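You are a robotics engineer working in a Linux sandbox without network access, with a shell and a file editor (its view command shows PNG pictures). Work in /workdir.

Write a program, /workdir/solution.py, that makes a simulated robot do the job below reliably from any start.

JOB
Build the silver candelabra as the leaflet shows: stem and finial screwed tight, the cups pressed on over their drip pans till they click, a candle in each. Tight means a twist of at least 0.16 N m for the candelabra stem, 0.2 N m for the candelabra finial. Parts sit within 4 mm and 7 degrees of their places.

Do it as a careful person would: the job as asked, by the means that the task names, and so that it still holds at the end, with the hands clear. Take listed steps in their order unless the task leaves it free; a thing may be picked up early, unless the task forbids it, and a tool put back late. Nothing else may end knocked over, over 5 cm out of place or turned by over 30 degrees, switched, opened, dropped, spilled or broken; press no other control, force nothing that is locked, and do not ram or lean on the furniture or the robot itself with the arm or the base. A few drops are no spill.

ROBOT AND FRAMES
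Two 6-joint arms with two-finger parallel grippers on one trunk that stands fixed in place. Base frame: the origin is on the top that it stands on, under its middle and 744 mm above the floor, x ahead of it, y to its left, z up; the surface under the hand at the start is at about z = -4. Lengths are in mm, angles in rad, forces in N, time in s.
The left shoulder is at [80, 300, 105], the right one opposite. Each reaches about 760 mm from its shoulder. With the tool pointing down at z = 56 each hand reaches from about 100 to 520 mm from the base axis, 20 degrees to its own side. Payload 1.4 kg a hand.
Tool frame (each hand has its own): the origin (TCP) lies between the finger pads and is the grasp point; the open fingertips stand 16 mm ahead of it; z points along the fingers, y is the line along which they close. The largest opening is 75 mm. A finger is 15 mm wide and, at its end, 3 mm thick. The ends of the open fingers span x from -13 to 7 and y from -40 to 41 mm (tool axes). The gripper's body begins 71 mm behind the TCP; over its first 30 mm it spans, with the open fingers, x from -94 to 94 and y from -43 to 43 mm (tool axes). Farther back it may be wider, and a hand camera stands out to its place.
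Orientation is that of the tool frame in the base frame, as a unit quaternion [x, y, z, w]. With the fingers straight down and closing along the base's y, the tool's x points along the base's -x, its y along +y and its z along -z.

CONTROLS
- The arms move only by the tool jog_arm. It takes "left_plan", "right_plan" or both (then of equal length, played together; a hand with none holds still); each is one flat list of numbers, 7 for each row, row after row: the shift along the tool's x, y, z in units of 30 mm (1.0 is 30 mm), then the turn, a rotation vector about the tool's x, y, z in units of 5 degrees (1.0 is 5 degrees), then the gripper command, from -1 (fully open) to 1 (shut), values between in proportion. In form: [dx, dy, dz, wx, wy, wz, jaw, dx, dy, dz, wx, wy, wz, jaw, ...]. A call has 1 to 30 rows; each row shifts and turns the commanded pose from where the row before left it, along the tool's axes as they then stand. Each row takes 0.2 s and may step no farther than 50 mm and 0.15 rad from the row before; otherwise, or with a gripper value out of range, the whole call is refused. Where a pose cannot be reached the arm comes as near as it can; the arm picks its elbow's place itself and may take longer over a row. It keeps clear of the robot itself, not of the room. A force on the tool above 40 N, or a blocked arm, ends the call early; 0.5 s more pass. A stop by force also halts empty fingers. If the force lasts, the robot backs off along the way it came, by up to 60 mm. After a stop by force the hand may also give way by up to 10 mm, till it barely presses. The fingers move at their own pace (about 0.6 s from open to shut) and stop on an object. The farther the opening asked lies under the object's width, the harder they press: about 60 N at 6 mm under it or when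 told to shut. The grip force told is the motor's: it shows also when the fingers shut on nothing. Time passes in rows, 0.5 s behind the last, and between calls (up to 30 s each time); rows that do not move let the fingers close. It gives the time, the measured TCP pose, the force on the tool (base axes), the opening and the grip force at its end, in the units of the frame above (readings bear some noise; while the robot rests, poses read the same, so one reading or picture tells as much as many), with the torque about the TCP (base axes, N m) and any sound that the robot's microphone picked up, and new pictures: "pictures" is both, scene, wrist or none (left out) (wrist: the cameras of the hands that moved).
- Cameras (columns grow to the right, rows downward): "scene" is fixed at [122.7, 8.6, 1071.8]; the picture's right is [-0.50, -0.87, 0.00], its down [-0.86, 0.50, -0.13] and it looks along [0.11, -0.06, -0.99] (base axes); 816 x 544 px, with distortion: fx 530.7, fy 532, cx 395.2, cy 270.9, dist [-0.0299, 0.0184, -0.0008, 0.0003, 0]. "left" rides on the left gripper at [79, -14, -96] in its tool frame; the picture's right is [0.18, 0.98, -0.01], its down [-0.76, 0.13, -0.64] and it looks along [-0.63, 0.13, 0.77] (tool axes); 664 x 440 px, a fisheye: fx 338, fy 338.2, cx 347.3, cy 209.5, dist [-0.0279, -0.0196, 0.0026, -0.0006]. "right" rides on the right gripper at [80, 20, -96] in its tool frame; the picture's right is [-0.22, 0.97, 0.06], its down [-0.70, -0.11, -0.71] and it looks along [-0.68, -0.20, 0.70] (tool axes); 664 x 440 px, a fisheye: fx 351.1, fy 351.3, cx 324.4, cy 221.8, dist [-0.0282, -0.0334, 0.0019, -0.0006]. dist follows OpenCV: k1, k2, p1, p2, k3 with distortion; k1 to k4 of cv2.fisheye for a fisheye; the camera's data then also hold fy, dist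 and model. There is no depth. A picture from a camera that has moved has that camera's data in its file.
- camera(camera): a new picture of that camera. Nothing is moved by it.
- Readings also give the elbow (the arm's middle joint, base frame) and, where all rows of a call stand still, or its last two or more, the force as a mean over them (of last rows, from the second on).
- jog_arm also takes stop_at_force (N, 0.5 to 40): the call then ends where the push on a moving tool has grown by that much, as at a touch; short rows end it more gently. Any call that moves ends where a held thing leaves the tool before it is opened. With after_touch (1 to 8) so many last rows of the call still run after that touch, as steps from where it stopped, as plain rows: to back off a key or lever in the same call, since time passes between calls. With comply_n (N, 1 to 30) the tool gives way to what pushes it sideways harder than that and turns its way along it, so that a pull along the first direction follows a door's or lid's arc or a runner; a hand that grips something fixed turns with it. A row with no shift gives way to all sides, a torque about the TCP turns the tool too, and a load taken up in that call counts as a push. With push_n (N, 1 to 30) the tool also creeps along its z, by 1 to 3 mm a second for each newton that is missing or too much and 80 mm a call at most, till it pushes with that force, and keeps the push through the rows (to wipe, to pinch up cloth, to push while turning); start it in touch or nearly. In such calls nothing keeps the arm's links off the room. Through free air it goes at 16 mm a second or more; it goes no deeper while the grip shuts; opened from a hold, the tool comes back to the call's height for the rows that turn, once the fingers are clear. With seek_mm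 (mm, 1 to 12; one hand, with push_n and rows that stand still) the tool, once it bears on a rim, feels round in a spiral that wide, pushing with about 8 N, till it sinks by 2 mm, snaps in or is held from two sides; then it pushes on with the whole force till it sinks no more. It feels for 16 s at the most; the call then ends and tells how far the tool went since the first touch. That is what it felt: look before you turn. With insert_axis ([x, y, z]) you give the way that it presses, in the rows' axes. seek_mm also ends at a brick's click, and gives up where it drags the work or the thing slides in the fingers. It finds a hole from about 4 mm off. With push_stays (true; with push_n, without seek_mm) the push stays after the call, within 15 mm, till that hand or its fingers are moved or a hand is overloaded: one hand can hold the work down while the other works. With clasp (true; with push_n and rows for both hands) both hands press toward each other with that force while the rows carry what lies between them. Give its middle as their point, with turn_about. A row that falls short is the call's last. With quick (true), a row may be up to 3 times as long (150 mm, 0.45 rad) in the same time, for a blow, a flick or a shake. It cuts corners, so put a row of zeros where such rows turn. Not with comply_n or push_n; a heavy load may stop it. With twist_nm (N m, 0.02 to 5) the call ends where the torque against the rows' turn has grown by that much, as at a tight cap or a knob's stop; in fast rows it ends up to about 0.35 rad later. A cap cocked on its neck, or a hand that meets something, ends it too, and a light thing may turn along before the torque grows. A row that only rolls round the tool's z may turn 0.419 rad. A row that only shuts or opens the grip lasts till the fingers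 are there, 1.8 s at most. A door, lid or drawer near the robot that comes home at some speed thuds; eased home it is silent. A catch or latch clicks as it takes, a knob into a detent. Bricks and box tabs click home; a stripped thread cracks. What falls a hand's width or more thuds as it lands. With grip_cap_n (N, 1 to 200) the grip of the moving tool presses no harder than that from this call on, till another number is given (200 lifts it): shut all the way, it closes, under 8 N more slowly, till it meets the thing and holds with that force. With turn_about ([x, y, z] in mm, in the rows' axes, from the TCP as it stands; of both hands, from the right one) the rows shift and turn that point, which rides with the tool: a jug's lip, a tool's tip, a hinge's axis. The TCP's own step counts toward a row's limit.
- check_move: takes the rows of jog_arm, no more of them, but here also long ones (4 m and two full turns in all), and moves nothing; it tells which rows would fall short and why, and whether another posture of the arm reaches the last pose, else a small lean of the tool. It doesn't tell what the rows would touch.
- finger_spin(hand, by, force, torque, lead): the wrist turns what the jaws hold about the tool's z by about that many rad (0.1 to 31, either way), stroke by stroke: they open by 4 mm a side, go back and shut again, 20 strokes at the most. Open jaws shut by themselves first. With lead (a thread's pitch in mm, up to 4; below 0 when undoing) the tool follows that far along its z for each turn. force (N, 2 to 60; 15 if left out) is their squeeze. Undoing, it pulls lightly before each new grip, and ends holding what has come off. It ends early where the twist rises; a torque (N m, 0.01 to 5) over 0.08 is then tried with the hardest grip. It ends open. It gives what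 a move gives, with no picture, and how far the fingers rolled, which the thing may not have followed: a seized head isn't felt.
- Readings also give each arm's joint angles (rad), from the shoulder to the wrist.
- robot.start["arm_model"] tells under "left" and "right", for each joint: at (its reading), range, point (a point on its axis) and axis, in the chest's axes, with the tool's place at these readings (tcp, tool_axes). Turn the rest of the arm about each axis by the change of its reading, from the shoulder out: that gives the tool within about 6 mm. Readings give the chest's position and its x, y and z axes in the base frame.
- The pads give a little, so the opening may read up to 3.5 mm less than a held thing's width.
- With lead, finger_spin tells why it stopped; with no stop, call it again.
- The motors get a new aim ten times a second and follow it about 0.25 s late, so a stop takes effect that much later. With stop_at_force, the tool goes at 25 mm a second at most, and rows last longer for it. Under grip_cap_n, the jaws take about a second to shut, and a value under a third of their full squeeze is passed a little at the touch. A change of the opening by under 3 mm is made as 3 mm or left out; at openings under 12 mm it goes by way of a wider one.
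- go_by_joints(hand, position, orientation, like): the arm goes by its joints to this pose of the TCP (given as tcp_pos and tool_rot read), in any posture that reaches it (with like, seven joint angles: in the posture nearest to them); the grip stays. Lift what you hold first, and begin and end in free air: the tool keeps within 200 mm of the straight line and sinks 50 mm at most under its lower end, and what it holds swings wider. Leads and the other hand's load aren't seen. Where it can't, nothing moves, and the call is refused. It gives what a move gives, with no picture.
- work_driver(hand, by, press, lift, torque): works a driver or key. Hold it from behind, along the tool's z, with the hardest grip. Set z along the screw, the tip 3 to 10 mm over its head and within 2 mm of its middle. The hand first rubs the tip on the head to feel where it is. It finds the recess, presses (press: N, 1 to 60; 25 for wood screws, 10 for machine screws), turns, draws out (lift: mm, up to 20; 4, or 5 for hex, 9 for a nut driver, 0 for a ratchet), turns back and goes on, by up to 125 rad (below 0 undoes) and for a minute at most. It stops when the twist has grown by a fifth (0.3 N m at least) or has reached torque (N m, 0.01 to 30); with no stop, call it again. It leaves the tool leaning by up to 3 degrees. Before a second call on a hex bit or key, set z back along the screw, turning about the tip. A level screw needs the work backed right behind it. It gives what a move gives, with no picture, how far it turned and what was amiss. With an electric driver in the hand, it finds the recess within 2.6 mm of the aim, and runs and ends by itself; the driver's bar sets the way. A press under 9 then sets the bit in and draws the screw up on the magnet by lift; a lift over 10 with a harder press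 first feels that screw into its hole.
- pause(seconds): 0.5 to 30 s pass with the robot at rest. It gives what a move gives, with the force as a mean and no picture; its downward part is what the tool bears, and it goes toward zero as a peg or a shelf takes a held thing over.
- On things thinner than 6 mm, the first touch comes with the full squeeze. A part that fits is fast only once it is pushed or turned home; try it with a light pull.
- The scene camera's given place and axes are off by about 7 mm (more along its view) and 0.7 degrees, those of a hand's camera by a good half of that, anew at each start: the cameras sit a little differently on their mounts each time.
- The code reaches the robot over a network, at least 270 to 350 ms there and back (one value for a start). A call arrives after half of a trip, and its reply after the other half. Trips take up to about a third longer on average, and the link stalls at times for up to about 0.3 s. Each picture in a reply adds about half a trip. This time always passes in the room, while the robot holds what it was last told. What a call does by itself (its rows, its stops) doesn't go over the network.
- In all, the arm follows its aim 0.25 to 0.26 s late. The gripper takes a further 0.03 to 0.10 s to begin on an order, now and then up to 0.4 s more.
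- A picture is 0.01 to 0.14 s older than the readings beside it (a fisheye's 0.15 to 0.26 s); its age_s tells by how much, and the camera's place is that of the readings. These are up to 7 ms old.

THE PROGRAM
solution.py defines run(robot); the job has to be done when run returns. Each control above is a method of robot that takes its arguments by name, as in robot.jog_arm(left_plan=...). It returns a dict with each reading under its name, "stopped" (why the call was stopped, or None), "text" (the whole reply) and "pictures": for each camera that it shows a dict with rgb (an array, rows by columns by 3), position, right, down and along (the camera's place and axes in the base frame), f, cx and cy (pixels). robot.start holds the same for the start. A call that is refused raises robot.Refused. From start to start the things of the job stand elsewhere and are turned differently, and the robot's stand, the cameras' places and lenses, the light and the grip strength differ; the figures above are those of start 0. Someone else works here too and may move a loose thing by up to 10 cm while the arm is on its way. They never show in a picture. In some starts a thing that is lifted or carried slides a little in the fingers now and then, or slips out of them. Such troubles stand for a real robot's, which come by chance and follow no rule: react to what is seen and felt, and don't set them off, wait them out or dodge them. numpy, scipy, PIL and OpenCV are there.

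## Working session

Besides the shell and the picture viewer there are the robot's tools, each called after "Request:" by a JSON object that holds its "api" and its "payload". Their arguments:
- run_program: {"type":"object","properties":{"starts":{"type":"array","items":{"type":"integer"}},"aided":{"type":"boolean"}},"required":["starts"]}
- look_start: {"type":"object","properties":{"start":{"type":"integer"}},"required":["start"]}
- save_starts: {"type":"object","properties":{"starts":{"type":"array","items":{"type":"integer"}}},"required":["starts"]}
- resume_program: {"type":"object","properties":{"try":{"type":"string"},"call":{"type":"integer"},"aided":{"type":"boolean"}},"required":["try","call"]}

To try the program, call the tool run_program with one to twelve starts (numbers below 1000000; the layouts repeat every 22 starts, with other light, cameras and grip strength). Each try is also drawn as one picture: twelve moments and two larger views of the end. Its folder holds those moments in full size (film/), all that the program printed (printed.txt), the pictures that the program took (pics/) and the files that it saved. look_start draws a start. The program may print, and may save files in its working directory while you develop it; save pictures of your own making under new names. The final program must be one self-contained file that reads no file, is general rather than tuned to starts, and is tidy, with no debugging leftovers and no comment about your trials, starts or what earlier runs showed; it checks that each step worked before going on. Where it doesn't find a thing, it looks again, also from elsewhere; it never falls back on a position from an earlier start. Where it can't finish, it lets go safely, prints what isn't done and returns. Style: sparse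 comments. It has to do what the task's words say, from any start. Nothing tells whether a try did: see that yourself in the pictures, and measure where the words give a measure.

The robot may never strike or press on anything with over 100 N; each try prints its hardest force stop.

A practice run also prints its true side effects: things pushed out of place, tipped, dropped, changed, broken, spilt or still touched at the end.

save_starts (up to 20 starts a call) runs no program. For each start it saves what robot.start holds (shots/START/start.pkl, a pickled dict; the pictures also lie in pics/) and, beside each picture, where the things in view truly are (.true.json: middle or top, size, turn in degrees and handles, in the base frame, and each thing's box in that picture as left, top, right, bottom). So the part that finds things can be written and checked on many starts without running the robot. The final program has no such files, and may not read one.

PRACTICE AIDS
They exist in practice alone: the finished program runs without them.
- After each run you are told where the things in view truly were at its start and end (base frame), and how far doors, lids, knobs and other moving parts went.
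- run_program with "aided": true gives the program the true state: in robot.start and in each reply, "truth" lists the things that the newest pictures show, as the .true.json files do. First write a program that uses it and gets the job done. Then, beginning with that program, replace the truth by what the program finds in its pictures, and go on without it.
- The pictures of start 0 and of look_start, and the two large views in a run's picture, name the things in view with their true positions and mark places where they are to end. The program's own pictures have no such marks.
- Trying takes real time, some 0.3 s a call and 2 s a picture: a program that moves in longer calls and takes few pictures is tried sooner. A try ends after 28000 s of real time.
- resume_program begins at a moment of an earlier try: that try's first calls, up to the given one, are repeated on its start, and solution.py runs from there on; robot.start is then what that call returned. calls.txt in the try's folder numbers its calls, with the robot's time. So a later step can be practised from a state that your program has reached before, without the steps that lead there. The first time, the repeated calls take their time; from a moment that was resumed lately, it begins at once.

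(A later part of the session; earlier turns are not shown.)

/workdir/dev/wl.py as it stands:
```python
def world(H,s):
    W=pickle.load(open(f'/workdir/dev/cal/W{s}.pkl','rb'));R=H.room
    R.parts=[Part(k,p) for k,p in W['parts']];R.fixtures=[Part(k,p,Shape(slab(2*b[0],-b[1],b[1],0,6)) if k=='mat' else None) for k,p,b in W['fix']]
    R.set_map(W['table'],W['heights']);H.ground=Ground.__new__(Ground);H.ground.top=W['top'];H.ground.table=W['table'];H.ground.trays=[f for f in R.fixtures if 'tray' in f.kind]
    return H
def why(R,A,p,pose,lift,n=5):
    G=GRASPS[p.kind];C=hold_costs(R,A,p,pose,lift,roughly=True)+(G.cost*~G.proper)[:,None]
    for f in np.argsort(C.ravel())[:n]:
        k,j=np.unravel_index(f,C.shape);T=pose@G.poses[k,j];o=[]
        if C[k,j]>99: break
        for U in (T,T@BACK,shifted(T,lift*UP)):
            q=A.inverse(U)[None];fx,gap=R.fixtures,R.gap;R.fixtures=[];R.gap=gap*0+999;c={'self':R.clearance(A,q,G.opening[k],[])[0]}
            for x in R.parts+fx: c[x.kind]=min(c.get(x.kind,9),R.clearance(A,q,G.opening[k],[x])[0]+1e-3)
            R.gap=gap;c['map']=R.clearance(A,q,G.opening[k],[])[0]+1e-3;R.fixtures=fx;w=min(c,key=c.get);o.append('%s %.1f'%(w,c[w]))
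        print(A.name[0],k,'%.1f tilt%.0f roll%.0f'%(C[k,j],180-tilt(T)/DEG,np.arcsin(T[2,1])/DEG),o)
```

```bash
cd /workdir && cat src/90_planning.py
```

```text
# ---------------------------------------------------------------- planning

HOSTS = {"stem": "foot", "hub": "stem", "finial": "hub", "arm": "hub", "pan": "arm", "cup": "arm", "candle": "cup"}
STAGE = {kind: k for k, kind in enumerate(["foot", *HOSTS])}
STEADY = {"arm": [80, -80], "cup": [0, 77], "pan": [0], "candle": [0]}
DETOUR = 3.0


def seats_for(kind, parts, hub_turn=0.0):
    """The seats for that kind, each with the part that sits in it."""
    turns = np.arange(4) * np.pi / 2 if kind == "arm" else [hub_turn * (kind == "hub")]
    seats = [Seat(kind, host, turn) for host in parts if host.placed and host.kind == HOSTS[kind] for turn in turns]
    return [(seat, next((p for p in parts if p.kind == kind and norm(seat.miss(p.pose) * [1, 1, 0.4]) < 14), None)) for seat in seats]


def steady(kind):
    """Some of the poses in which a part can be left lying or standing."""
    poses = resting(kind)[0]
    angles = np.round(np.arctan2(poses[:, 2, 1], poses[:, 2, 2]) / DEG)
    return np.vstack([poses[angles == a][::max(1, (angles == a).sum() // 12)] for a in STEADY.get(kind, RESTS[kind])])


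class Stops:
    """Poses to set a part down in on its way. Their costs are rough till they come into question."""

    def __init__(self, room, part, poses, fees, wanted):
        self.room, self.part, self.poses, self.fees, self.wanted = room, part, poses, fees, wanted
        self.costs, self.exact = None, np.zeros(len(poses), bool)

    def cost(self, pose, roughly):
        return np.float32([hold_costs(self.room, arm, self.part, pose, 30 * UP, self.wanted, roughly=roughly).min(-1) for arm in self.room.arms])

    def best(self, source, goal):
        """The cost by way of the best stop, its pose, and the cost of each hold there."""
        if self.costs is None:
            self.costs = np.array([self.cost(pose, True) for pose in self.poses])
        while True:
            there, onward = ((self.costs + end[:, self.wanted]).min((1, 2)) for end in (source, goal))
            total = there + np.minimum(onward, HOPELESS) + self.fees
            k = total.argmin()
            if self.exact[k]:
                costs = np.full(source.shape, np.inf)
                costs[:, self.wanted] = self.costs[k]
                return total[k], self.poses[k], costs
            self.costs[k], self.exact[k] = self.cost(self.poses[k], False), True


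class Builder(Fitter):
    def __init__(self, robot):
        super().__init__(robot)
        self.grudges, self.hub_turn = {kind: np.zeros((2, len(g.cost))) for kind, g in GRASPS.items()}, 0.0

    def looking_ahead(self, kind):
        """The room as it will be once all parts of that kind are on."""
        parts = self.built()
        for stage in list(HOSTS)[:STAGE[kind]]:
            parts += [seat.ghost() for seat, sitter in seats_for(stage, parts, self.hub_turn) if sitter is None]
        return self.room.imagining(parts + [p for p in self.room.parts if STAGE[p.kind] > STAGE[kind] and not p.placed])

    def pick_costs(self, part):
        grasps = GRASPS[part.kind]
        costs = np.array([hold_costs(self.room, arm, part, part.pose, lift_for(part) * UP) for arm in self.arms])
        return costs + (np.where(grasps.proper, 0.3, 1) * grasps.cost + self.grudges[part.kind])[..., None]

    def seat_costs(self, seat, part):
        grasps = GRASPS[seat.kind]
        costs = np.full((2, len(grasps.cost)), np.inf)
        for arm, row in zip(self.arms, costs):
            cost = hold_costs(self.room, arm, part, seat.pose, seat.lift, grasps.proper, margin=0.09)
            cost[cost < np.inf] += self.awkwardness(arm, seat, seat.pose @ grasps.poses[grasps.proper][cost < np.inf])
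            row[grasps.proper] = (cost + cost ** 2 / 4).min(-1)
        return costs + 0.7 * grasps.cost

    def outlook(self, hub_turn):
        """How hard the seats will be to reach with the hub turned like that."""
        self.hub_turn, total = hub_turn, 0
        for kind in ("hub", "arm", "pan", "candle"):
            with self.looking_ahead(kind):
                total += sum(min(self.seat_costs(p.seat, p).min(), HOPELESS) for p in self.built() if p.kind == kind)
        return total

    def free_poses(self, part):
        """Poses in which the part can rest on a free spot of the table, and a fee for each."""
        room, spots = self.room, table_grid(STEP, 0)[..., :2]
        taken = footprint([p for p in room.parts + room.fixtures if p is not part], 2) | ~grown(self.ground.top, -50)
        away = norm(spots - self.built()[0].centre[:2])
        taken |= np.kron(room.heights > 0, np.ones((4, 4), bool)) | (away < 95)
        space, reaches = ndimage.distance_transform_edt(~taken) * STEP, [norm(spots - arm.base[:2]) for arm in self.arms]
        fee = (np.maximum(part.shape.radius + 45 - space, 0) / 25) ** 2 + np.maximum(100 - spots[..., 0], 0) / 40 + away / 600
        rests, poses, fees = steady(part.kind), [], []
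        for reach in reaches * 3 + [np.maximum(*reaches)] * 3:
            cell = np.unravel_index(np.argmin(fee + ((reach - 340) / 130) ** 2), fee.shape)
            poses += list(shifted(rests, [*spots[cell], room.table]))
            fees += [DETOUR + fee[cell]] * len(rests)
            fee[norm(spots - spots[cell]) < 70] += 20
        return poses, np.array(fees)

    def stops(self, part, ends):
        wanted = np.unique([np.argsort(end, axis=1)[:, :40] for end in ends])
        return Stops(self.room, part, *self.free_poses(part), wanted)

    def carry(self, part, picks, place, costs):
        """Takes the part to a seat or to a pose on the table."""
        grasps = GRASPS[part.kind]
        total = picks + costs[..., None]
        if total.min() == np.inf:
            raise Stuck(f"no hand can move the {part.kind}")
        side, *grasp = np.unravel_index(total.argmin(), total.shape)
        alike = np.exp(-4 * ((grasps.poses[:, 0] - grasps.poses[grasp[0], 0])[:, :3, :3] ** 2).sum((1, 2)))
        self.grudges[part.kind][side] += 0.3 + alike
        self.pick(self.arms[side], part, tuple(grasp))
        if isinstance(place, Seat):
            self.insert(self.arms[side], place, costs[side, grasp[0]])
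        else:
            self.set_down(self.arms[side], place)
        self.grudges[part.kind][:] = 0

    def set_down(self, arm, pose=None):
        arm.correct(-arm.correction)
        if pose is None or self.turn_for(arm, pose) > 15:
            poses, fees = self.free_poses(arm.part)
            best = np.argsort([self.turn_for(arm, pose, roughly=True) for pose in poses] + fees)[:20]
            pose = poses[min(best, key=lambda k: self.turn_for(arm, poses[k]) + fees[k])]
            self.turn_for(arm, pose)
        self.put_down(arm, pose)

    def set_aside(self, part, picks):
        source, proper = picks.min(-1), np.where([GRASPS[part.kind].proper] * 2, GRASPS[part.kind].cost, np.inf)
        self.carry(part, picks, *self.stops(part, [source, proper]).best(source, proper)[1:])

    def make_room(self, kind):
        """Moves a part away that would be hard to get at under the growing candelabra. Tells if it did."""
        for part in self.room.parts:
            if not part.placed and STAGE[part.kind] >= STAGE[kind] + (NEEDED[kind] == 1) and norm(part.centre - self.built()[0].centre) < 260:
                with self.looking_ahead(part.kind):
                    later = self.pick_costs(part).min()
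                if later > 4 + 4 * part.moves ** 2 and (picks := self.pick_costs(part)).min() < min(later - 3, 8):
                    self.set_aside(part, picks)
                    return True
        return False

    def unblock(self, part, cost):
        """Moves a neighbour away that keeps the hand from the part. Tells if it did."""
        near = [p for p in self.room.parts if p is not part and not p.placed and norm(p.centre - part.centre) < 220]
        near, options = sorted(near, key=lambda p: norm(p.centre - part.centre) - p.top)[:5], []
        for group in [*itertools.combinations(near, 1), *itertools.combinations(near, 2)]:
            with self.room.imagining([p for p in self.room.parts if p not in group]):
                options.append((self.pick_costs(part).min() + DETOUR * len(group), group))
        for total, group in sorted(options, key=first)[:4]:
            picks, other = min(((self.pick_costs(p), p) for p in group), key=lambda o: o[0].min())
            if total + picks.min() < min(cost, 60) - 4 * other.moves ** 2:
                self.set_aside(other, picks)
                return True
        return False

    def next_move(self, kind):
        """The first step of the easiest way to seat all parts of that kind: a part, its next place, the costs there."""
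        seats, sitters = zip(*seats_for(kind, self.room.parts, self.hub_turn))
        sources = {p: self.pick_costs(p).min(-1) for p in self.room.parts if p.kind == kind and not p.placed}
        every, others = frozenset(range(len(seats))), [p for p in self.room.parts if p.kind != kind]

        @functools.cache
        def goal(k, filled):
            with self.room.imagining(others + [seats[j].ghost() for j in filled]):
                return self.seat_costs(seats[k], seats[k].ghost())

        @functools.cache
        def way(part, k, filled):
            source, end = sources[part], goal(k, filled)
            direct = ((source + end).min(), seats[k], end)
            if direct[0] <= DETOUR + source.min() + end.min():
                return direct
            cost, *stop = stops.best(source, end)
            return min(direct, (cost + 2 * part.moves ** 2, *stop), key=first)

        @functools.cache
        def plan(loose, filled, may_shift):
            options = []
            for k in every - filled if loose else ():
                for part in {sitters[k]} & loose or loose:
                    cost, *place = way(part, k, filled)
                    rest = plan(loose - {part}, filled | {k}, True)[0]
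                    options.append((min(cost, 999) * (1 + len(loose) / 50) + rest, part, *place))
                # A lying arm can be put in from one side only, so it may have to go by way of another socket.
                for j in filled if may_shift and kind == "arm" and sitters[k] not in loose else ():
                    if not self.resting_on(sitters[j]):
                        cost = DETOUR + 1 + (goal(j, filled - {j}) + goal(k, filled - {j})).min()
                        rest = plan(loose, filled - {j} | {k}, False)[0]
                        options.append((cost + rest, sitters[j], seats[k], goal(k, filled - {j})))
            return min(options, key=first, default=(0,))

        taken = frozenset(k for k in every if sitters[k] and sitters[k].placed)
        ends = [*sources.values(), *(goal(k, filled - {k}) for k in every for filled in (taken, every))]
        stops = self.stops(next(iter(sources)), ends)
        return plan(frozenset(sources), taken, True)[1:]

    def install(self, kind):
        part, place, costs = self.next_move(kind)
        picks = self.pick_costs(part)
        if not (part.placed or part.examined) and (picks.min() > 2 or part.merit < 1.15):
            self.examine(part)
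        elif picks.min() < 4 or not self.unblock(part, picks.min()):
            self.carry(part, picks, place, costs)

    def inspect(self):
        """Finds the candelabra again, and gives up the parts that are no longer on it."""
        built = self.built()
        views = self.peek(np.mean([p.centre for p in built], 0), 3, 260, 0.6)
        if self.refit(views, freedom([4, 4, 0.5], [0, 0, 6 * (len(built) > 2)])) < 0.15:
            foot, away = built[0], norm(table_grid(STEP, 0)[..., :2] - built[0].centre[:2])
            views += self.peek(foot.centre, 3, 300)
            for found in sum(Chart(self.ground, views).search({"foot": 1}, self.room.fixtures, np.float32(away > 190)), [])[:1]:
                self.shift_all(frame(p=(found.centre - foot.centre) * [1, 1, 0]))
            self.refit(views, freedom([2, 2, 0.5], [0, 0, 20 * (len(built) > 2)]))
        for part in built[1:]:
            if fit(views, *part.body, freedom(1.5, 1.5), self.neighbours(part))[1] < 0.6 * PLAIN[part.kind]:
                self.room.parts = [p for p in self.room.parts if p not in [part, *self.resting_on(part)]]

    def next_kind(self):
        return next((kind for kind in HOSTS if sum(p.kind == kind for p in self.built()) < NEEDED[kind]), None)

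    def slack(self, next_kind):
        """A part that sits but is not fast. If the top has turned back, the finial tightens both threads again."""
        for part in self.built():
            if part.kind in ("stem", "finial", "cup") and not part.fast and part.presses < 3:
                return part
            if part.kind == "finial" and next_kind in ("arm", "pan") and self.turned_back > 12 * DEG:
                return part

    def recover(self, trouble):
        if isinstance(trouble, Lost) and not trouble.part.placed and trouble.part in self.room.parts:
            self.room.parts.remove(trouble.part)
        for arm in self.arms:
            if not arm.aim_known:
                arm.settle()
            if arm.part is None and self.room.clearance(arm, arm.joints()[None], arm.opening)[0] < 2:
                with contextlib.suppress(Failed):
                    self.let_go(arm)
        for arm in self.arms:
            if arm.part is not None:
                self.park(arm.other)
                with contextlib.suppress(Failed):
                    arm.follow(arm.line(shifted(arm.pose(), 25 * UP), 6))
                self.set_down(arm)
        if not isinstance(trouble, Lost) or trouble.part.placed or trouble.where[2] > self.room.table + 70:
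            self.inspect()
        if any(self.missing().values()):
            self.find_again(trouble.where if isinstance(trouble, Lost) else self.built()[0].centre)

    def build(self):
        self.explore()
        if self.missing()["foot"]:
            raise Stuck("the foot is not to be found")
        trouble, failures = None, 0
        for _ in range(150):
            try:
                if trouble:
                    self.recover(trouble)
                trouble, kind = None, self.next_kind()
                slack = self.slack(kind)
                if kind in ("stem", "hub") and not slack:
                    self.hub_turn = min(np.arange(6) * np.pi / 12, key=self.outlook)
                if slack:
                    (self.press_again if slack.kind == "cup" else self.screw)(slack)
                elif kind is None:
                    self.inspect()
                    if self.next_kind() is None:
                        return
                elif all(p.placed for p in self.room.parts if p.kind == kind):
                    failures += 8
                    raise Failed(f"a {kind} is not to be found")
                elif not self.make_room(kind):
                    self.install(kind)
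            except Failed as error:
                print(error)
                trouble, failures = error, failures + 1
            if failures > 30:
                break
        raise Stuck("too much has gone wrong")

    def withdraw(self):
        for arm in self.arms:
            with contextlib.suppress(Failed):
                if arm.part is not None:
                    self.set_down(arm)
        for arm in self.arms:
            with contextlib.suppress(Failed):
                self.park(arm)


def run(robot):
    builder = Builder(robot)
    try:
        builder.build()
        print("The candelabra is built.")
    except (Stuck, Failed, robot.Refused) as error:
        done = [p.kind for p in builder.built() if p.fast or p.kind not in ("stem", "finial", "cup")]
        left = [f"{count - done.count(kind)} {kind}" for kind, count in NEEDED.items() if done.count(kind) < count]
        print(f"Stopped, as {error}. Not done: {', '.join(left)}.")
    builder.withdraw()
```

```bash
cd /workdir && cat src/40_robot.py src/50_room.py
```

```text
# ---------------------------------------------------------------- moving a soft arm

STIFFNESS = np.array([80, 80, 80, 10, 10, 10]) * 1000.0
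FRICTION = np.array([0.33, 1.0, 0.9, 0.75, 0.7, 0.55]) * DEG
SLACK = np.array([0.16, 0.05, 0.05, 0.09, 0.15, 0.23]) * DEG
FLEX = np.array([0, 0.06, 0, 0.5, 0.3, 0]) * DEG / 1000
SCATTER = np.array([0.08, 0.25, 0.25, 0.2, 0.2, 0.15]) * DEG
SUBSETS = np.array(list(itertools.product((0, 1), repeat=6)))
HAND_WEIGHT, HAND_CENTRE = 10.8, (-31, 0, -112)


class Arm(Chain):
    """Paths are given in true joint angles; the aim is set ahead of them by friction and load."""

    def __init__(self, name, robot):
        super().__init__(name)
        self.robot, self.other, self.cast = robot, None, np.zeros(3, np.float32)
        self.part, self.hold, self.width, self.next_postures, self.sounds = None, None, 0.0, [], ""
        self.read(robot.start)
        self.aim, self.drive, self.bias, self.aim_known = self.reading.copy(), np.zeros(6), np.zeros((2, 6)), True
        self.offset, self.flex, self.jaw, self.grip_cap = np.zeros(6), FLEX, 75.0, 200
        self.correction = np.zeros(3)
        self.mount = inv(self.forward(self.reading)) @ View(robot.start["pictures"][name]).pose

    def read(self, reply):
        self.reply = reply
        self.reading = np.delete(reply[self.name + "_joint angles"], 2)
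        self.opening = reply[self.name + "_opening"]
        self.force = np.array(reply.get(self.name + "_mean force", reply[self.name + "_ft_force"]))
        self.torque = np.array(reply[self.name + "_ft_torque"])
        self.sounds += str(reply.get("heard") or "")

    def correct(self, error):
        """Takes the hand to be that much off where the joints put it, while it stays about here."""
        self.root, self.correction = shifted(self.root, error), self.correction + error

    def check_hold(self):
        if self.part is not None and self.opening < max(0.4 * self.width, self.width - 17):
            part, self.part = self.part, None
            raise Lost(part, self.pose()[:3, 3])

    def load(self, q):
        if self.part is None:
            return np.zeros(6)
        return -self.part.weight * self.jacobian(q, apply(self.hold, self.part.balance))[:, 2]

    def bend(self, q):
        return self.flex * (self.load(q) - HAND_WEIGHT * self.jacobian(q, HAND_CENTRE)[:, 2])

    def joints(self):
        wound = np.clip((self.aim - self.reading) / (0.5 * DEG), -1, 1)
        return self.reading + self.offset + self.bend(self.reading) - SLACK * wound

    def pose(self):
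        return self.forward(self.joints())

    def aim_for(self, q, drive, force=(0, 0, 0), point=(0, 0, 0)):
        lead = self.jacobian(q, point)[:, :3] @ force * (1 / STIFFNESS + FLEX) - self.load(q) / STIFFNESS
        lead += drive * FRICTION + ((1 - drive) * self.bias[0] + (1 + drive) * self.bias[1]) / 2
        return q - self.offset - self.bend(q) + lead + SLACK * np.clip(lead / (0.5 * DEG), -1, 1)

    def send(self, aims, rest=2, **options):
        """Plays the aims, one row each unless the step is too long for that."""
        path = [self.aim]
        for aim in np.clip(np.reshape(aims, (-1, 6)), LOW - 0.01, HIGH + 0.01):
            if not np.abs(self.inverse(self.forward(aim)) - aim).max() < 1e-3:
                raise Failed("the pose is out of reach")
            step = inv(self.forward(path[-1])) @ self.forward(aim)
            count = int(max(norm(step[:3, 3]) / 46, norm(rotvec(step[:3, :3])) / 0.138)) + 1
            path += list(np.linspace(path[-1], aim, count + 1)[1:])
        path = np.array(path + path[-1:] * rest)
        T = self.forward(path)
        steps = inv(T[:-1]) @ T[1:]
        rows = columns(steps[:, :3, 3] / 30, rotvec(steps[:, :3, :3]) / (5 * DEG), [1 - self.jaw / 37.5]).round(9)
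        for start in range(0, len(rows), 30):
            last = min(start + 30, len(rows))
            plan = {self.name + "_plan": rows[start:last].ravel().tolist()}
            self.read(self.robot.jog_arm(**plan, **(options if last == len(rows) else {})))
            self.aim = path[last]
            trouble = self.reply["stopped"] or next((v for k, v in self.reply.items() if "out of reach" in k), None)
            if trouble:
                self.aim, self.drive, self.aim_known = self.reading.copy(), np.zeros(6), False
            self.check_hold()
            if trouble:
                raise Failed(f"the {self.name} arm stopped: {trouble}")

    def follow(self, path, push=0.0, point=(0, 0, 0), rest=2, way=-UP, **options):
        if play(np.asarray(path) - self.offset).min() < -0.1:
            raise Failed("the path is out of reach")
        aims = []
        for before, q, force in zip([self.joints(), *path], path, np.broadcast_to(push, len(path))):
            self.drive = np.clip(self.drive + (q - before) / (0.1 * DEG), -1, 1)
            aims.append(self.aim_for(q, self.drive, force * way, point))
        self.send(aims, rest, **options)

    def towards(self, poses, point=(0, 0, 0)):
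        """Joint path through the poses; where a joint is at its end, the tool leans about its point instead."""
        path, scale = [self.joints()], np.array([1, 1, 1, 25, 25, 25])
        low, high = np.maximum(LOW + self.offset + 0.02, [-9, -9, 0.3, -9, -9, -9]), HIGH + self.offset - 0.02
        for goal, q in zip(poses, self.inverse(np.array(poses))):
            if not np.all((low < q) & (q < high)):
                q = path[-1]
                for _ in range(4):
                    error = difference(self.forward(q), goal, point) * scale
                    rates = np.vstack([(self.jacobian(q, point) * scale).T, 5 * np.eye(6)])
                    q = q + lsq_linear(rates, np.r_[error, 0 * q], (low - q, high - q)).x
            path.append(q)
        return path[1:]

    def line(self, goal, pace=12.0, start=None, point=(0, 0, 0)):
        """Joint path along a straight line, in rows of about that many mm."""
        start = self.pose() if start is None else start
        shift, turn = norm(difference(start, goal).reshape(2, 3))
        return self.towards(straight(start, goal, int(max(shift, 200 * turn) / pace) + 1), point)

    def rows_through(self, corners):
        """A joint path through the corners, cut into rows that slow down at both ends."""
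        if not np.isfinite(corners).all():
            raise Failed("the path is out of reach")
        Q = np.vstack([corners[:1]] + [np.linspace(a, b, 30)[1:] for a, b in zip(corners, corners[1:])])
        T = self.forward(Q)
        steps = inv(T[:-1]) @ T[1:]
        length = np.max([norm(steps[:, :3, 3]) / 40, norm(rotvec(steps[:, :3, :3])) / 0.125,
                         np.abs(np.diff(Q, axis=0)).max(1) / 0.16], axis=0)
        s = np.r_[0, np.cumsum(length + 1e-9)]
        pace = np.r_[0.5, np.ones(int(s[-1])), 0.6, 0.25]
        at = np.cumsum(pace) / pace.sum() * s[-1]
        return list(np.stack([np.interp(at, s, q) for q in Q.T], 1))

    def learn(self, wanted, stuck=False):
        """After a move through free air, adapts the lead of each joint in the direction it went."""
        change = 0.6 * (wanted - self.joints()) + 0.3 * DEG * self.drive * stuck
        self.bias = np.clip(self.bias + change * [self.drive < -0.9, self.drive > 0.9], -1.5 * DEG, 1.5 * DEG)

    def trim(self, goal, point=(0, 0, 0), tolerance=(1, 1, 2, 2, 2, 2.5), tries=5):
        """Brings a point of the tool within so many mm and degrees, moving as few joints as will do."""
        scale = np.array(tolerance) * [1, 1, 1, DEG, DEG, DEG]
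        goal = self.forward(self.towards([goal], point)[0])
        for _ in range(tries):
            q, error = self.joints(), difference(self.pose(), goal, point) / scale
            parts = self.jacobian(q, point) / scale * SUBSETS[..., None]
            steps = np.linalg.solve(parts @ parts.swapaxes(1, 2) + 30 * np.eye(6), (parts @ error)[..., None])
            misses = norm((steps * parts).sum(1) - error) ** 2 + ((SCATTER[:, None] * parts) ** 2).sum((1, 2))
            step = steps[misses.argmin(), :, 0]
            if norm(error) < 1 or not step.any():
                return
            self.drive, before = np.where(step == 0, 0.4 * self.drive, np.sign(step)), self.reading
            self.send([self.aim_for(q + step, self.drive)], rest=2)
            self.learn(q + step, np.abs(self.reading - before) < 0.03 * DEG)

    def relax(self):
        self.drive = np.zeros(6)
        self.send([self.aim_for(self.joints(), self.drive)], 1)

    def grip(self, opening, force=None, rest=1):
        self.jaw = float(np.clip(opening, 0, 75))
        options = {} if force in (None, self.grip_cap) else {"grip_cap_n": force}
        self.grip_cap = force or self.grip_cap
        self.send([], rest, **options)

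    def settle(self):
        """Rows are relative and their sum drifts; this tells the arm its aim outright."""
        T = inv(self.root) @ self.forward(self.aim)
        try:
            self.read(self.robot.go_by_joints(
                hand=self.name, position=T[:3, 3].tolist(), like=np.insert(self.aim, 2, 0).tolist(),
                orientation=Rotation.from_matrix(T[:3, :3]).as_quat().tolist()))
            self.aim_known = True
        except self.robot.Refused:
            self.send([], 2)


# ---------------------------------------------------------------- keeping clear

def finger_points():
    points = []
    for z in (16, 11, 5, -2, -9, -16, -24, -33, -43, -54):
        edge = np.interp(-z, [-16, -5, 2, 15, 30, 40, 47], [-6, -13, -18, -32, -50, -70, -94])
        for x in np.linspace(edge, 7.5, int((7.5 - edge) / (9.5 - 0.2 * z)) + 2):
            points += [(x, 0, z), (x, min(8.6 - 0.35 * z, 26), z)]
    return np.array(points)


def beads(a, b, count, radius):
    return columns(np.linspace(a, b, count), [radius])


FINGER_POINTS = finger_points()
STAND = np.vstack([beads((60, y - 80, 30), (60, y + 80, 30), 5, 45) for y in (-300, 300)] + [(-20, 0, 60, 70)])
PARKED = np.array([-0.7, -0.35, 1.8, 0.95, np.pi / 2, 0])


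def arm_balls(arm, q):
    """Centres and radii of balls that cover the arm, the hand and its camera."""
    camera = (88, 17 * arm.side, -106)
    by_link = ([beads((0, -16, z), (0, 16, z), 2, 31) for z in np.linspace(0, 264, 8)],
               [beads((50, 0, 55), (245, 0, 60), 6, 36)],
               [beads((50, 0, -74), (78, 0, -74), 2, 35), beads((40, 0, -25), (40, 0, -25), 1, 30)],
               [beads((-44, 0, -95), (-44, 0, -175), 4, 32), beads(camera, camera, 1, 20),
                beads((0, 0, -110), camera, 5, 9)] + [beads((-84, y, -74), (-3, y, -74), 5, 12) for y in (-33, 0, 33)])
    by_link = [np.vstack(balls) for balls in by_link]
    return (np.concatenate([apply(T, balls[:, :3]) for T, balls in zip(arm.links(q), by_link)], -2),
            np.concatenate([balls[:, 3] for balls in by_link]))


def elbow_room(arm, Q, opening, now=False):
    """How far the arm is from where the robot stops it for its own sake, in units of 8 mm."""
    def body(arm, Q, opening):
        corners = FINGER_CORNERS[[1, 5, 7]] + np.broadcast_to(opening, len(Q))[:, None, None] * [0, 0.5, 0]
        corners = np.hstack([corners, corners[:, :2].mean(1, keepdims=True)])
        balls, radii = arm_balls(arm, Q)
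        return np.hstack([balls, apply(arm.forward(Q), np.hstack([corners, corners * [1, -1, 1]]))]), np.r_[radii, [6] * 8]

    other, least = arm.other, np.inf
    postures = np.array([other.joints(), *other.next_postures] if now else [PARKED])
    (mine, radii), theirs = body(arm, Q, opening), body(other, postures, other.opening if now else 14)[0].reshape(-1, 3)
    wide = np.tile(radii + np.where(np.arange(len(radii)) < 22, 26, 10), len(postures))
    for centres, radius, start in ((theirs, wide, 8), (mine[:, :14], radii[:14] + 7, 22), (STAND[:, :3], STAND[:, 3], 16)):
        A, B = mine[:, start:], np.swapaxes(centres, -1, -2)
        squares = (A * A).sum(-1, keepdims=True) - 2 * A @ B + (B * B).sum(-2, keepdims=True)
        least = np.minimum(least, ((np.sqrt(np.abs(squares)) - radius).min(-1) - radii[start:]).min(-1))
    return least / 8


def robot_in(view):
    """The robot's own bodies as they stood for that view."""
    arm, other = view.arm, view.arm.other
    balls, radii = arm_balls(arm, view.joints[0])
    return [*hand_bodies(view.pose @ inv(arm.mount), view.openings[0]), (Balls(balls[:14], radii[:14]), np.eye(4)),
            *hand_bodies(other.forward(view.joints[1]), view.openings[1]),
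            (Balls(*arm_balls(other, view.joints[1])), np.eye(4))]


class Room:
    """The table, the parts on it, and all else as a map of heights."""
    CELL, CORNER, SIZE = 8.0, np.array([-120.0, -920.0]), (124, 214)

    def __init__(self, arms):
        self.arms, self.parts, self.fixtures, self.rng = arms, [], [Part("mast", np.eye(4))], np.random.default_rng(1)
        ahead = table_grid(self.CELL, 0)[..., 0]
        self.set_map(0.0, np.where(ahead > 540, 300, 112) * (ahead > 60))

    def set_map(self, table, heights):
        self.table, self.heights = table, heights
        solid = (np.arange(48) + 0.5) * self.CELL < heights[..., None]
        solid[0, 0, 0] = True
        self.gap = np.float32(ndimage.distance_transform_edt(~solid) - 0.5 * ndimage.distance_transform_edt(solid)) * self.CELL

    @contextlib.contextmanager
    def imagining(self, parts):
        real, self.parts = self.parts, parts
        try:
            yield
        finally:
            self.parts = real

    def cells(self, P):
        at = ((P - [*self.CORNER, self.table]) / self.CELL).astype(int)
        return tuple(np.moveaxis(np.clip(at, 0, np.array(self.gap.shape) - 1), -1, 0))

    def distance(self, P, reach, parts):
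        """Distance from points to the nearest thing; beyond their reach it may be too large."""
        d = np.minimum(self.gap[self.cells(P)], P[..., 2] - self.table)
        bottom = P[..., 2] - reach
        at = np.nonzero(bottom < max((p.top for p in parts), default=0))
        order = np.argsort(bottom[at])
        at = tuple(a[order] for a in at)
        X, bottom, reach, least = P[at], bottom[at], np.broadcast_to(reach, d.shape)[at], d[at]
        for part in parts:
            offset = X[:np.searchsorted(bottom, part.top)] - part.centre
            near = np.nonzero(offset[:, 0] ** 2 + offset[:, 1] ** 2 < (part.breadth + reach[:len(offset)]) ** 2)[0]
            if len(near):
                least[near] = np.minimum(least[near], part.shape.distance((X[near] - part.pose[:3, 3]) @ part.pose[:3, :3]))
        d[at] = least
        return d

    def clearance(self, arm, Q, opening, parts=None, now=False):
        """Room around the arm in each posture, in units of what is needed; under 0 it touches.

        Unless it is for now, the hand is empty and the other arm parked."""
        parts = [p for p in self.parts if p is not arm.part] if parts is None else parts
        tool = arm.forward(Q)
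        finger = FINGER_POINTS + np.broadcast_to(opening, len(Q))[:, None, None] * [0, 0.5, 0]
        balls, radii = arm_balls(arm, Q)
        points = [balls[:, 8:], apply(tool, finger), apply(tool, finger * [1, -1, 1])]
        need = [np.where(radii[8:] > 30, 10, 6), *[1 + 0.06 * norm(FINGER_POINTS - 16 * UP)] * 2]
        if now and arm.part is not None:
            points.append(apply(tool @ arm.hold, arm.part.shape.sparse[::3]))
            need.append(np.full(points[-1].shape[1], 6))
        P, need = np.concatenate(points, 1), np.concatenate(need)
        size = np.r_[radii[8:], np.zeros(len(need) - len(radii[8:]))]
        d = self.distance(P, size + 5 * need, parts + self.fixtures)
        return np.minimum(((d - size) / need).min(1), elbow_room(arm, Q, opening, now))

    def route(self, arm, goal, tried=0):
        """Corners of a joint path to the goal."""
        start, rng = arm.joints(), np.random.default_rng(tried)
        if play(goal) < 0:
            raise Failed("the goal is out of reach")
        opening = max(arm.opening, arm.jaw)
        ends = self.clearance(arm, np.array([start, goal]), opening, now=True)

        def shortfall(corners):
            Q = np.vstack([np.linspace(a, b, int(np.abs((a - b) * [2, 2, 2, 1, 1, 1]).max() / 0.08) + 2)
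                           for a, b in zip(corners, corners[1:])])
            wanted = np.minimum(ends[0] + 8 * norm(Q - start), ends[1] + 8 * norm(Q - goal)) - 0.5
            folded = outreach(Q).min() < min(25, *outreach(Q[[0, -1]])) - 8
            return np.max(np.minimum(wanted, 3) - self.clearance(arm, Q, opening, now=True)) + 9 * folded

        best = (shortfall([start, goal]) if not tried else np.inf, [start, goal])
        for attempt in range(150):
            if best[0] <= attempt / 100:
                break
            shares = np.array([[0.5]] if attempt % 2 else [[0.15], [0.85]])
            vias = start + shares * (goal - start)
            vias += min(1, 0.2 + attempt / 40) * (rng.normal(0, 0.35, vias.shape) + [0, -0.5, -0.15, 0, 0, 0])
            vias = np.clip(vias, np.maximum(LOW + 0.1, [-9, -0.6, 0.5, -9, -9, -9]), HIGH - 0.1)
            corners = [start, *vias, goal]
            if np.abs(arm.inverse(arm.forward(vias)) - vias).max() < 1e-3:
                best = min(best, (shortfall(corners), corners), key=first)
        if best[0] > 2.7:
            raise Failed("there is no clear way")
        return np.array(best[1])

    def viewpoints(self, arm, focus, rate, near=165, far=340, now=True):
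        """Clear postures whose camera has the focus in view, best first, and their costs."""
        count = 5000
        Q = self.rng.uniform([-0.8, 0.2, 1.5, -0.3, 0.6, -1.8], [0.8, 0.2, 1.5, 2.2, 2.54, 1.8], (count, 6))
        Q[:, 0] += arm.side * heading(focus - arm.base)
        R = (arm.forward(Q) @ arm.mount)[:, :3, :3]
        ray = unit(self.rng.uniform([-0.45, -0.42, 1], [0.45, -0.15, 1], (count, 3)))
        eyes = focus - (R @ ray[..., None])[..., 0] * self.rng.uniform(near, far, (count, 1))
        Q = arm.inverse(frame(R, eyes) @ inv(arm.mount))
        Q, eyes = Q[strain(Q) < 5], eyes[strain(Q) < 5]
        cost = rate(eyes) + strain(Q) + 0.1 * norm(Q - arm.joints())
        best = np.argsort(cost)[:300]
        Q, eyes, cost = Q[best], eyes[best], cost[best]
        room = self.clearance(arm, Q, arm.opening, now=now) if len(Q) else cost
        cost = cost + 0.3 * np.maximum(5 - room, 0)
        best = np.argsort(np.where(room > 2.9, cost, np.inf))[:(room > 2.9).sum()]
        return Q[best], eyes[best], cost[best]


# ---------------------------------------------------------------- choosing holds

BACK, HOPELESS = frame(p=(0, 0, -45)), 40
HAND_PROFILE = np.array([(7.5, 16), (-6, 16), (-94, -47), (-76, -180), (105, -95)])


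def strain(q, margin=0.0):
    """The cost of postures near the joints' ends or stretched out."""
    stretched = np.maximum(0.62 - q[..., 2], 0) / 0.2 + np.maximum(np.abs(q[..., 4] - np.pi / 2) - 0.9, 0) / 0.3
    cramped = np.maximum(0.25 + margin - play(q), 0) / (0.25 - margin)
    folded = np.maximum(60 - outreach(q), 0) / 25
    return np.where((play(q) > 0.04) & (folded < 1.5), cramped ** 2 + stretched ** 2 + folded ** 2, np.inf)


def crowding(clearance):
    return np.maximum(2.5 - clearance, 0) ** 2 / 3 + 8 * np.maximum(0.3 - clearance, 0)


def hold_costs(room, arm, part, pose, lift, wanted=slice(None), holds=None, roughly=False, margin=0.0):
    """What it costs this arm to have the part at that pose in each grasp, and to come and go."""
    grasps = GRASPS[part.kind]
    opening, itself = np.array([0 if arm.part is None else arm.opening + 12]), []
    if holds is None:
        holds, opening, itself = grasps.poses[wanted], grasps.opening[wanted], [Part(part.kind, pose)]
    tool = pose @ holds
    lowest = tool[..., 2, 3] + (tool[..., 2, ::2] @ HAND_PROFILE.T).min(-1) - np.abs(tool[..., 2, 1]) * opening[:, None] / 2
    at = (tool[..., 2, 2] < 0.2) & (lowest > room.table - 3)
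    Q, cost = np.zeros((3, *at.shape, 6)), np.full(at.shape, np.inf)
    Q[:, at] = arm.inverse(np.stack([tool[at], tool[at] @ BACK, shifted(tool[at], lift)]))
    cost[at] = strain(Q[:, at], margin).max(0) + (tool[at][:, 2, 1] / 0.4) ** 2 * (0.6 < tilt(pose) < 2.5)
    if roughly:
        return cost + crowding(lowest - room.table)
    others = [p for p in room.parts if p is not part and norm(p.centre - pose[:3, 3]) < 450]
    for q, parts in ((Q[0], others + itself), (Q[1], others), (Q[2], others)):
        places = np.argwhere(cost < HOPELESS)
        for start in range(0, len(places), 100):
            at = tuple(places[start:start + 100].T)
            cost[at] += crowding(room.clearance(arm, q[at], opening[at[0]], parts))
    return np.where(cost < HOPELESS, cost, np.inf)


def lift_for(part):
    """How far a part goes straight up before it is free."""
    return 35 if tilt(part.pose) < 0.5 and (part.kind in ("arm", "candle") or part.centre[2] > 70) else 14
```

```bash
cd /workdir && cat dev/hook.py dev/mock.py dev/xr.py dev/build.sh
```

```text
import pickle,time,os,sys,traceback,zlib,resource
np.set_printoptions(precision=1,suppress=True,linewidth=200)
def overlay(v,bodies,n=330,others=()):
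    P,T,w=visible_edges(v,bodies,[*others,*v.clutter]);A=np.vstack([apply(p,s.sparse) for s,p in bodies]);P0=(A.min(0)+A.max(0))/2
    z=unit(P0-v.eye);x=unit(np.cross(v.pose[:3,1],z));y=np.cross(z,x);Dd=norm(P0-v.eye)
    pr=lambda Q:np.c_[Q@x,Q@y]*(Dd/(Q@z))[:,None]
    half=np.abs(pr(A-v.eye)).max()*1.15
    g=np.linspace(-half,half,n);uv=v.project(P0+g[None,:,None]*x+g[:,None,None]*y).astype(np.float32)
    im=cv2.remap(np.ascontiguousarray(v.rgb[...,::-1]),uv[...,0],uv[...,1],cv2.INTER_CUBIC)
    for a,b in zip((pr(P-v.eye)/half+1)/2*(n-1),w): cv2.circle(im,tuple(np.round(a*8).astype(int).tolist()),5,(0,0,255) if b==1 else (0,200,0),-1,cv2.LINE_AA,3)
    return im
class Spy:
    n=0;t0=time.time();truth=[];now=0;busy=0;fails=0
    def __init__(s,robot): s.r=robot;s.start=dict(robot.start);s.Refused=robot.Refused
    def __getattr__(s,name):
        def f(**k):
            t=time.time()
            try: r=getattr(s.r,name)(**k)
            except s.Refused as e: note('!! refused',name,str(e)[:140]);raise
            Spy.n+=1;Spy.busy+=time.time()-t;Spy.now=r.get('time',Spy.now)
            if r.get('pictures'): Spy.truth=r.get('truth') or []
            ex={a:b for a,b in r.items() if not a.startswith(('left_','right_','chest')) and a not in('text','time','pictures','truth','taken','arm_model') and 'joints allow' not in a and b}
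            if ex: note('!!',str(ex)[:160])
            return r
        return f
def note(*a):
    with open('log.txt','a') as f: __import__('builtins').print('%d t%.0f'%(Spy.n,Spy.now),*a,file=f)
def print(*a): Spy.fails+=1;__import__('builtins').print(*a) if not isinstance(a[0],Exception) else 0;note('## PRINT',*a,*([f.name for f in traceback.extract_tb(a[0].__traceback__) if len(f.name)>1] if isinstance(a[0],Exception) else []))
NAME={'foot':'foot','stem':'a stem','hub':'hub','finial':'finial','arm':'a arm','pan':'drip pan','cup':' cup','candle':'red candle'}
def say(kind,near):
    T=[t for t in Spy.truth if NAME[kind] in t['name']]
    if T: t=min(T,key=lambda t:norm(t['centre']-near));note('   T',t['name'],t['centre'],'yaw',t['yaw'],'tilt',t['tilt'],'d',t['centre']-near)
def state(a,tag=''): note(a.name[0],tag,a.pose()[:3,3],'lag',(a.aim-a.reading)/DEG,'F',a.force,(a.torque*100).round().astype(int),'o',a.opening)
_fit=fit
def fit(views,group,pose,free,others=(),*a,**k):
    T,s=_fit(views,group,pose,free,others,*a,**k);by=sys._getframe(1).f_code.co_name
    if by not in('merit','fit_trays','evidence','attempt'):
        g=[(group,np.eye(4))] if isinstance(group,Shape) else group;nm=[n for n in SHAPES if SHAPES[n] is g[-1][0]][0] if isinstance(group,Shape) else 'host%d'%len(g)
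        c=a[0] if a else apply(g[-1][1],g[-1][0].centre);note('  ',by,''.join(v.arm.name[0] for v in views),nm,'%.2f'%s,apply(T,c)-apply(pose,c),rotvec(T[:3,:3]@pose[:3,:3].T)/DEG)
        for v in views: cv2.imwrite('f%04d_%s_%s.jpg'%(v.n,by,nm),overlay(v,[(sh,T@o) for sh,o in g],others=others))
    return T,s
def wrapm(cls,name,before=None,after=None):
    f=getattr(cls,name)
    def g(*a,**k):
        if before: before(*a,**k)
        r=f(*a,**k)
        if after: after(r,*a,**k)
        return r
    setattr(cls,name,g)
def _looked(v,self,arm):
    v.n=Spy.n
    pickle.dump(dict(pic=dict(arm.reply['pictures'][arm.name],rgb=cv2.imencode('.png',v.rgb[...,::-1])[1]),tool=arm.pose(),mount=arm.mount,opening=arm.opening,hold=arm.hold,held=arm.part and arm.part.kind,arm=arm.name,q=arm.joints(),offset=arm.offset,q2=arm.other.joints(),o2=arm.other.opening,truth=Spy.truth,parts=[(p.kind,p.pose,p.placed) for p in self.room.parts]),open('v%04d.pkl'%Spy.n,'wb'))
wrapm(Eyes,'look',after=_looked)
_fh=Hands.find_hold
def find_hold(s,arm,views,*a):
    h=arm.hold;_fh(s,arm,views,*a);p=arm.part;o=[b.body for b in s.built()];d=difference(h,arm.hold,apply(inv(h),8*UP))
    note('   hold',''.join(v.arm.name[0] for v in views),p.kind,'%.2f'%evidence(views,*p.body,o),d[:3],d[3:]/DEG)
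    for v in views: cv2.imwrite('f%04d_hold_%s.jpg'%(v.n,p.kind),overlay(v,[p.body],others=o))
Hands.find_hold=find_hold
def save(B,pending=None):
    class P(pickle.Pickler):
        def persistent_id(s,o):
            if isinstance(o,Spy): return 'robot',
            if isinstance(o,type) and globals().get(o.__name__) is o: return 'class',o.__name__
            if isinstance(o,Shape): return next((('shape',n) for n in SHAPES if SHAPES[n] is o),('mat',(o.box[1]-2).tolist()))
            if isinstance(o,dict) and 'pictures' in o: return 'reply',{k:v for k,v in o.items() if k!='pictures'}
            if isinstance(o,np.ndarray) and o.nbytes>2e5:
                n='a%08x.npz'%zlib.crc32(o.tobytes())
                if not os.path.exists(n): np.savez_compressed(n,o)
                return 'array',n
    P(open('s%04d.pkl'%Spy.n,'wb')).dump((B,pending))
def restore(robot,path):
    class U(pickle.Unpickler):
        def persistent_load(s,p):
            k=p[0]
            return robot if k=='robot' else globals()[p[1]] if k=='class' else SHAPES[p[1]] if k=='shape' else p[1] if k=='reply' else np.load(os.path.dirname(path)+'/'+p[1])['arr_0'] if k=='array' else Shape(slab(2*p[1][0],-p[1][1],p[1][1],0,6))
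    B,pending=U(open(path,'rb')).load();B.grudges={k:np.zeros((2,len(g.cost))) for k,g in GRASPS.items()}
    return B,pending
_send=Arm.send
def send(self,aims,rest=2,**o):
    try: _send(self,aims,rest,**o)
    finally:
        with open('sends.pkl','ab') as f: pickle.dump(dict(n=Spy.n,t=Spy.now,h=self.name,aim=self.aim,read=self.reading,q=self.joints(),F=self.force,M=self.torque,o=self.opening,jaw=self.jaw,g=self.reply[self.name+'_grasp_force'],rows=len(aims),rest=rest,held=self.part and self.part.kind,by=sys._getframe(2).f_code.co_name),f)
Arm.send=send
_settle=Arm.settle
def settle(self):
    a=self.reading;_settle(self);d=(self.reading-a)/DEG
    if np.abs(d).max()>2.5: note('settle moved',d,'lag',(self.aim-self.reading)/DEG)
Arm.settle=settle
def report(self,arm,seat,t):
    if arm.part is None:
        state(arm,t)
        if 'press' in t and SEE:
            arm.robot.camera(camera='scene');note('   S',*['%s%s %d'%(x['name'][-4:],np.array(x['centre']).astype(int),x['tilt']) for x in Spy.truth if 'hub' in x['name'] or 'foot' in x['name'] or norm(x['centre']-seat.mouth)<60])
        return
    p=arm.pose()@arm.hold;note('  ',t,seat.miss(p),'tilt',rotvec(seat.pose[:3,:3].T@p[:3,:3])/DEG,'F',arm.force)
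Fitter.report=report
def _carry(s,part,picks,place,costs):
    t=picks+costs[...,None];a,k,j=np.unravel_index(t.argmin(),t.shape);G=GRASPS[part.kind];seat=isinstance(place,Seat)
    note('# carry',part.kind,part.centre.round(),'lr'[a],k,'%.1f %.1f'%(picks[a,k,j],costs[a,k]),'seat' if seat else 'table',(place.pose if seat else place)[:3,3].round(),'lean %.0f'%(180-tilt(G.poses[k,0])/DEG))
wrapm(Builder,'carry',_carry)
wrapm(Builder,'next_kind',save)
wrapm(Hands,'pick',after=lambda r,s,arm,part,g:(note('   picked',arm.width),say(part.kind,part.centre)))
wrapm(Fitter,'insert',lambda s,arm,seat:(save(s,('insert',arm,seat)),note('   insert')))
wrapm(Fitter,'gauge',after=lambda r,s,arm,*a:say(arm.part.kind,arm.part.centre))
wrapm(Fitter,'check_seat',lambda s,part,seat,v:say(part.kind,apply(seat.pose,part.shape.centre)),lambda r,s,part,seat,v:note('# seated',part.kind,seat.miss(part.pose),'%.1f'%(tilt(inv(seat.pose)@part.pose)/DEG),part.fast))
wrapm(Builder,'recover',lambda s,t:note('# recover'))
wrapm(Eyes,'examine',lambda s,p:note('# examine',p.kind,p.centre,'%.2f'%p.merit))
wrapm(Eyes,'peek',after=lambda r,s,p,*a:note('   peek',p,[v.n for v in r]))
wrapm(Chart,'search',after=lambda r,s,*a:note('   search',*['%s%s%.1f'%(p.kind[:3],p.centre[:2].round().astype(int),p.merit) for p in r[0] if len(r[0])<6],'|',*['%s%s%.1f'%(p.kind[:3],p.centre[:2].round().astype(int),p.merit) for p in r[1]][:5]))
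wrapm(Eyes,'explore',after=lambda r,s:note('# explored',{k:v for k,v in s.missing().items() if v},'table %.1f'%s.room.table))
RESUME=STOP=SEE=None
_run=run
def run(robot):
    robot=Spy(robot)
    if STOP: wrapm(Builder,'next_kind',after=lambda r,s:STOP(r,s) and (_ for _ in ()).throw(SystemExit))
    if RESUME:
        B,pending=restore(robot,'/workdir/runs/'+RESUME);Spy.n=int(RESUME[-8:-4]);Builder.explore=lambda s:None;Builder.__init__=lambda s,r:s.__dict__.update(B.__dict__);_nk=Builder.next_kind
        def nk(s): Builder.next_kind=_nk;getattr(s,pending[0])(*pending[1:]);return s.next_kind()
        if pending: Builder.next_kind=nk
    try: _run(robot)
    except SystemExit: pass
    except Exception: note('## CRASH',traceback.format_exc()[-900:])
    note('# end real %.0f busy %.0f cpu %.0f mem %d'%(time.time()-Spy.t0,Spy.busy,time.process_time(),resource.getrusage(0).ru_maxrss/1000))
# kinematic mock: python3 dev/mock.py [-v] S...
exec(open('/workdir/dev/lib.py').read());exec(open('/workdir/dev/wl.py').read())
VERB='-v' in sys.argv
class M:
    class Refused(Exception): pass
    def __init__(s):
        s.start=pickle.load(open('/workdir/shots/0/start.pkl','rb'));s.r=dict(s.start,stopped=None);s.c={h:Chain(h) for h in SIDE};s.w=0;s.strokes=0
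        for h in SIDE: s.start[h+'_joint angles']=s.r[h+'_joint angles']=np.insert(PARKED,2,0)
    def jog_arm(s,**k):
        for h,c in s.c.items():
            T=c.forward(np.delete(s.r[h+'_joint angles'],2))
            for r in np.reshape(k.get(h+'_plan',[]),(-1,7)):
                assert norm(r[:3])<=5/3 and norm(r[3:6])<=1.718,r
                T=T@frame(rotation(r[3:6]*5*DEG),r[:3]*30);s.r[h+'_opening']=37.5*(1-r[6]) or s.w;s.r['time']+=.2
            s.r[h+'_joint angles']=np.insert(c.inverse(T),2,0)
        s.r['time']+=.85;s.r['left_ft_torque']=s.r['right_ft_torque']=[0,0,.5]
        return dict(s.r,heard='snap'*int(s.w==0))
    def go_by_joints(s,**k): s.r['time']+=1;return dict(s.r)
FRICTION*=0;SLACK*=0;FLEX*=0;STIFFNESS*=1e6
def fit(v,g,p,*a,**k): return p,.5
Eyes.look=lambda s,a:type('V',(),dict(arm=a,pose=a.pose()@a.mount,eye=(a.pose()@a.mount)[:3,3]))()
Ground.register=lambda s,v:v;Chart.merit=lambda *a:2;Eyes.explore=lambda s:None;Fitter.report=lambda *a:None
O=[]
def wrapm(cls,name,before):
    f=getattr(cls,name)
    def g(*a,**k): before(*a,**k);return f(*a,**k)
    setattr(cls,name,g)
def carry(s,part,picks,place,costs):
    if sum(o[:2]==part.kind[:2] for o in O)>11: raise Stuck('loop')
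    t=picks+costs[...,None];a,k,j=np.unravel_index(t.argmin(),t.shape);G=GRASPS[part.kind];rb.w=G.width[k];seat=isinstance(place,Seat)
    if VERB: print(part.kind,part.centre,'lr'[a],k,'pick %.1f place %.1f'%(picks[a,k,j],costs[a,k]),'seat' if seat else 'table',(place.pose if seat else place)[:3,3],'lean %.0f'%(180-tilt(G.poses[k,0])/DEG),'cpu %.0f'%(time.time()-t0),flush=True)
    O.append(part.kind[:2]+'lr'[a].upper()+'^'*part.placed+('' if seat else '_')+('[%.0f,%.0f]'%(picks[a,k,j],costs[a,k]) if max(picks[a,k,j],costs[a,k])>3.5 else ''))
wrapm(Builder,'carry',carry);wrapm(Builder,'press',lambda s,p:setattr(rb,'w',0));wrapm(Builder,'screw',lambda s,p:setattr(rb,'w',GRASPS[p.kind].width[0]))
def rec(s,t):
    O.append('!(%s)'%t)
    if VERB: import traceback;print(*[f.name for f in traceback.extract_tb(t.__traceback__)])
    if sum(o[0]=='!' for o in O)>3: raise Stuck('mock')
wrapm(Builder,'recover',rec)
_e=Fitter.engage
def engage(s,a,h,seat,t): _e(s,a,h,seat,t);a.follow(a.line(seat.pose@inv(a.hold)));return True
Fitter.engage=engage;Fitter.sink=lambda *a:0
_w=Fitter.watch
def watch(*a):
    h=_w(*a)
    if not h: O.append('nohelper')
    return h
Fitter.watch=watch
_g=Fitter.grip_for_turning
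def gft(*a): r=_g(*a);O.append('%s%.0f'%(r[0].name[0],np.ptp(r[2])/DEG));return r
Fitter.grip_for_turning=gft
_p=Fitter.poke_for
def pf(*a): r=_p(*a);O.append('p%s%.0f'%(r[0].name[0],180-tilt(r[1])/DEG));return r
Fitter.poke_for=pf
if __name__=='__main__':
  for s in [int(a) for a in sys.argv[1:] if a!='-v']:
    rb=M();B=world(Builder(rb),s);O.clear();t0=time.time()
    for p in B.room.parts:
        p.merit=2
        if p.kind=='cup' and tilt(p.pose)>1.85: p.pose=shifted(resting('cup')[0][3],[130,-60,B.room.table])
    try:
        with contextlib.redirect_stdout(sys.stdout if VERB else None): B.build()
    except Stuck as e: O.append('STUCK %s'%e)
    print(s,'cpu%.0f t%.0f'%(time.time()-t0,rb.r['time']),*O,flush=True)
STOP=lambda k,B:Spy.fails>=7 or Spy.now>4200
cd /workdir; cat src/*.py dev/hook.py $(for f in $@; do echo dev/$f.py; done) > solution.py; python3 -c "import runpy;runpy.run_path('solution.py')"
```

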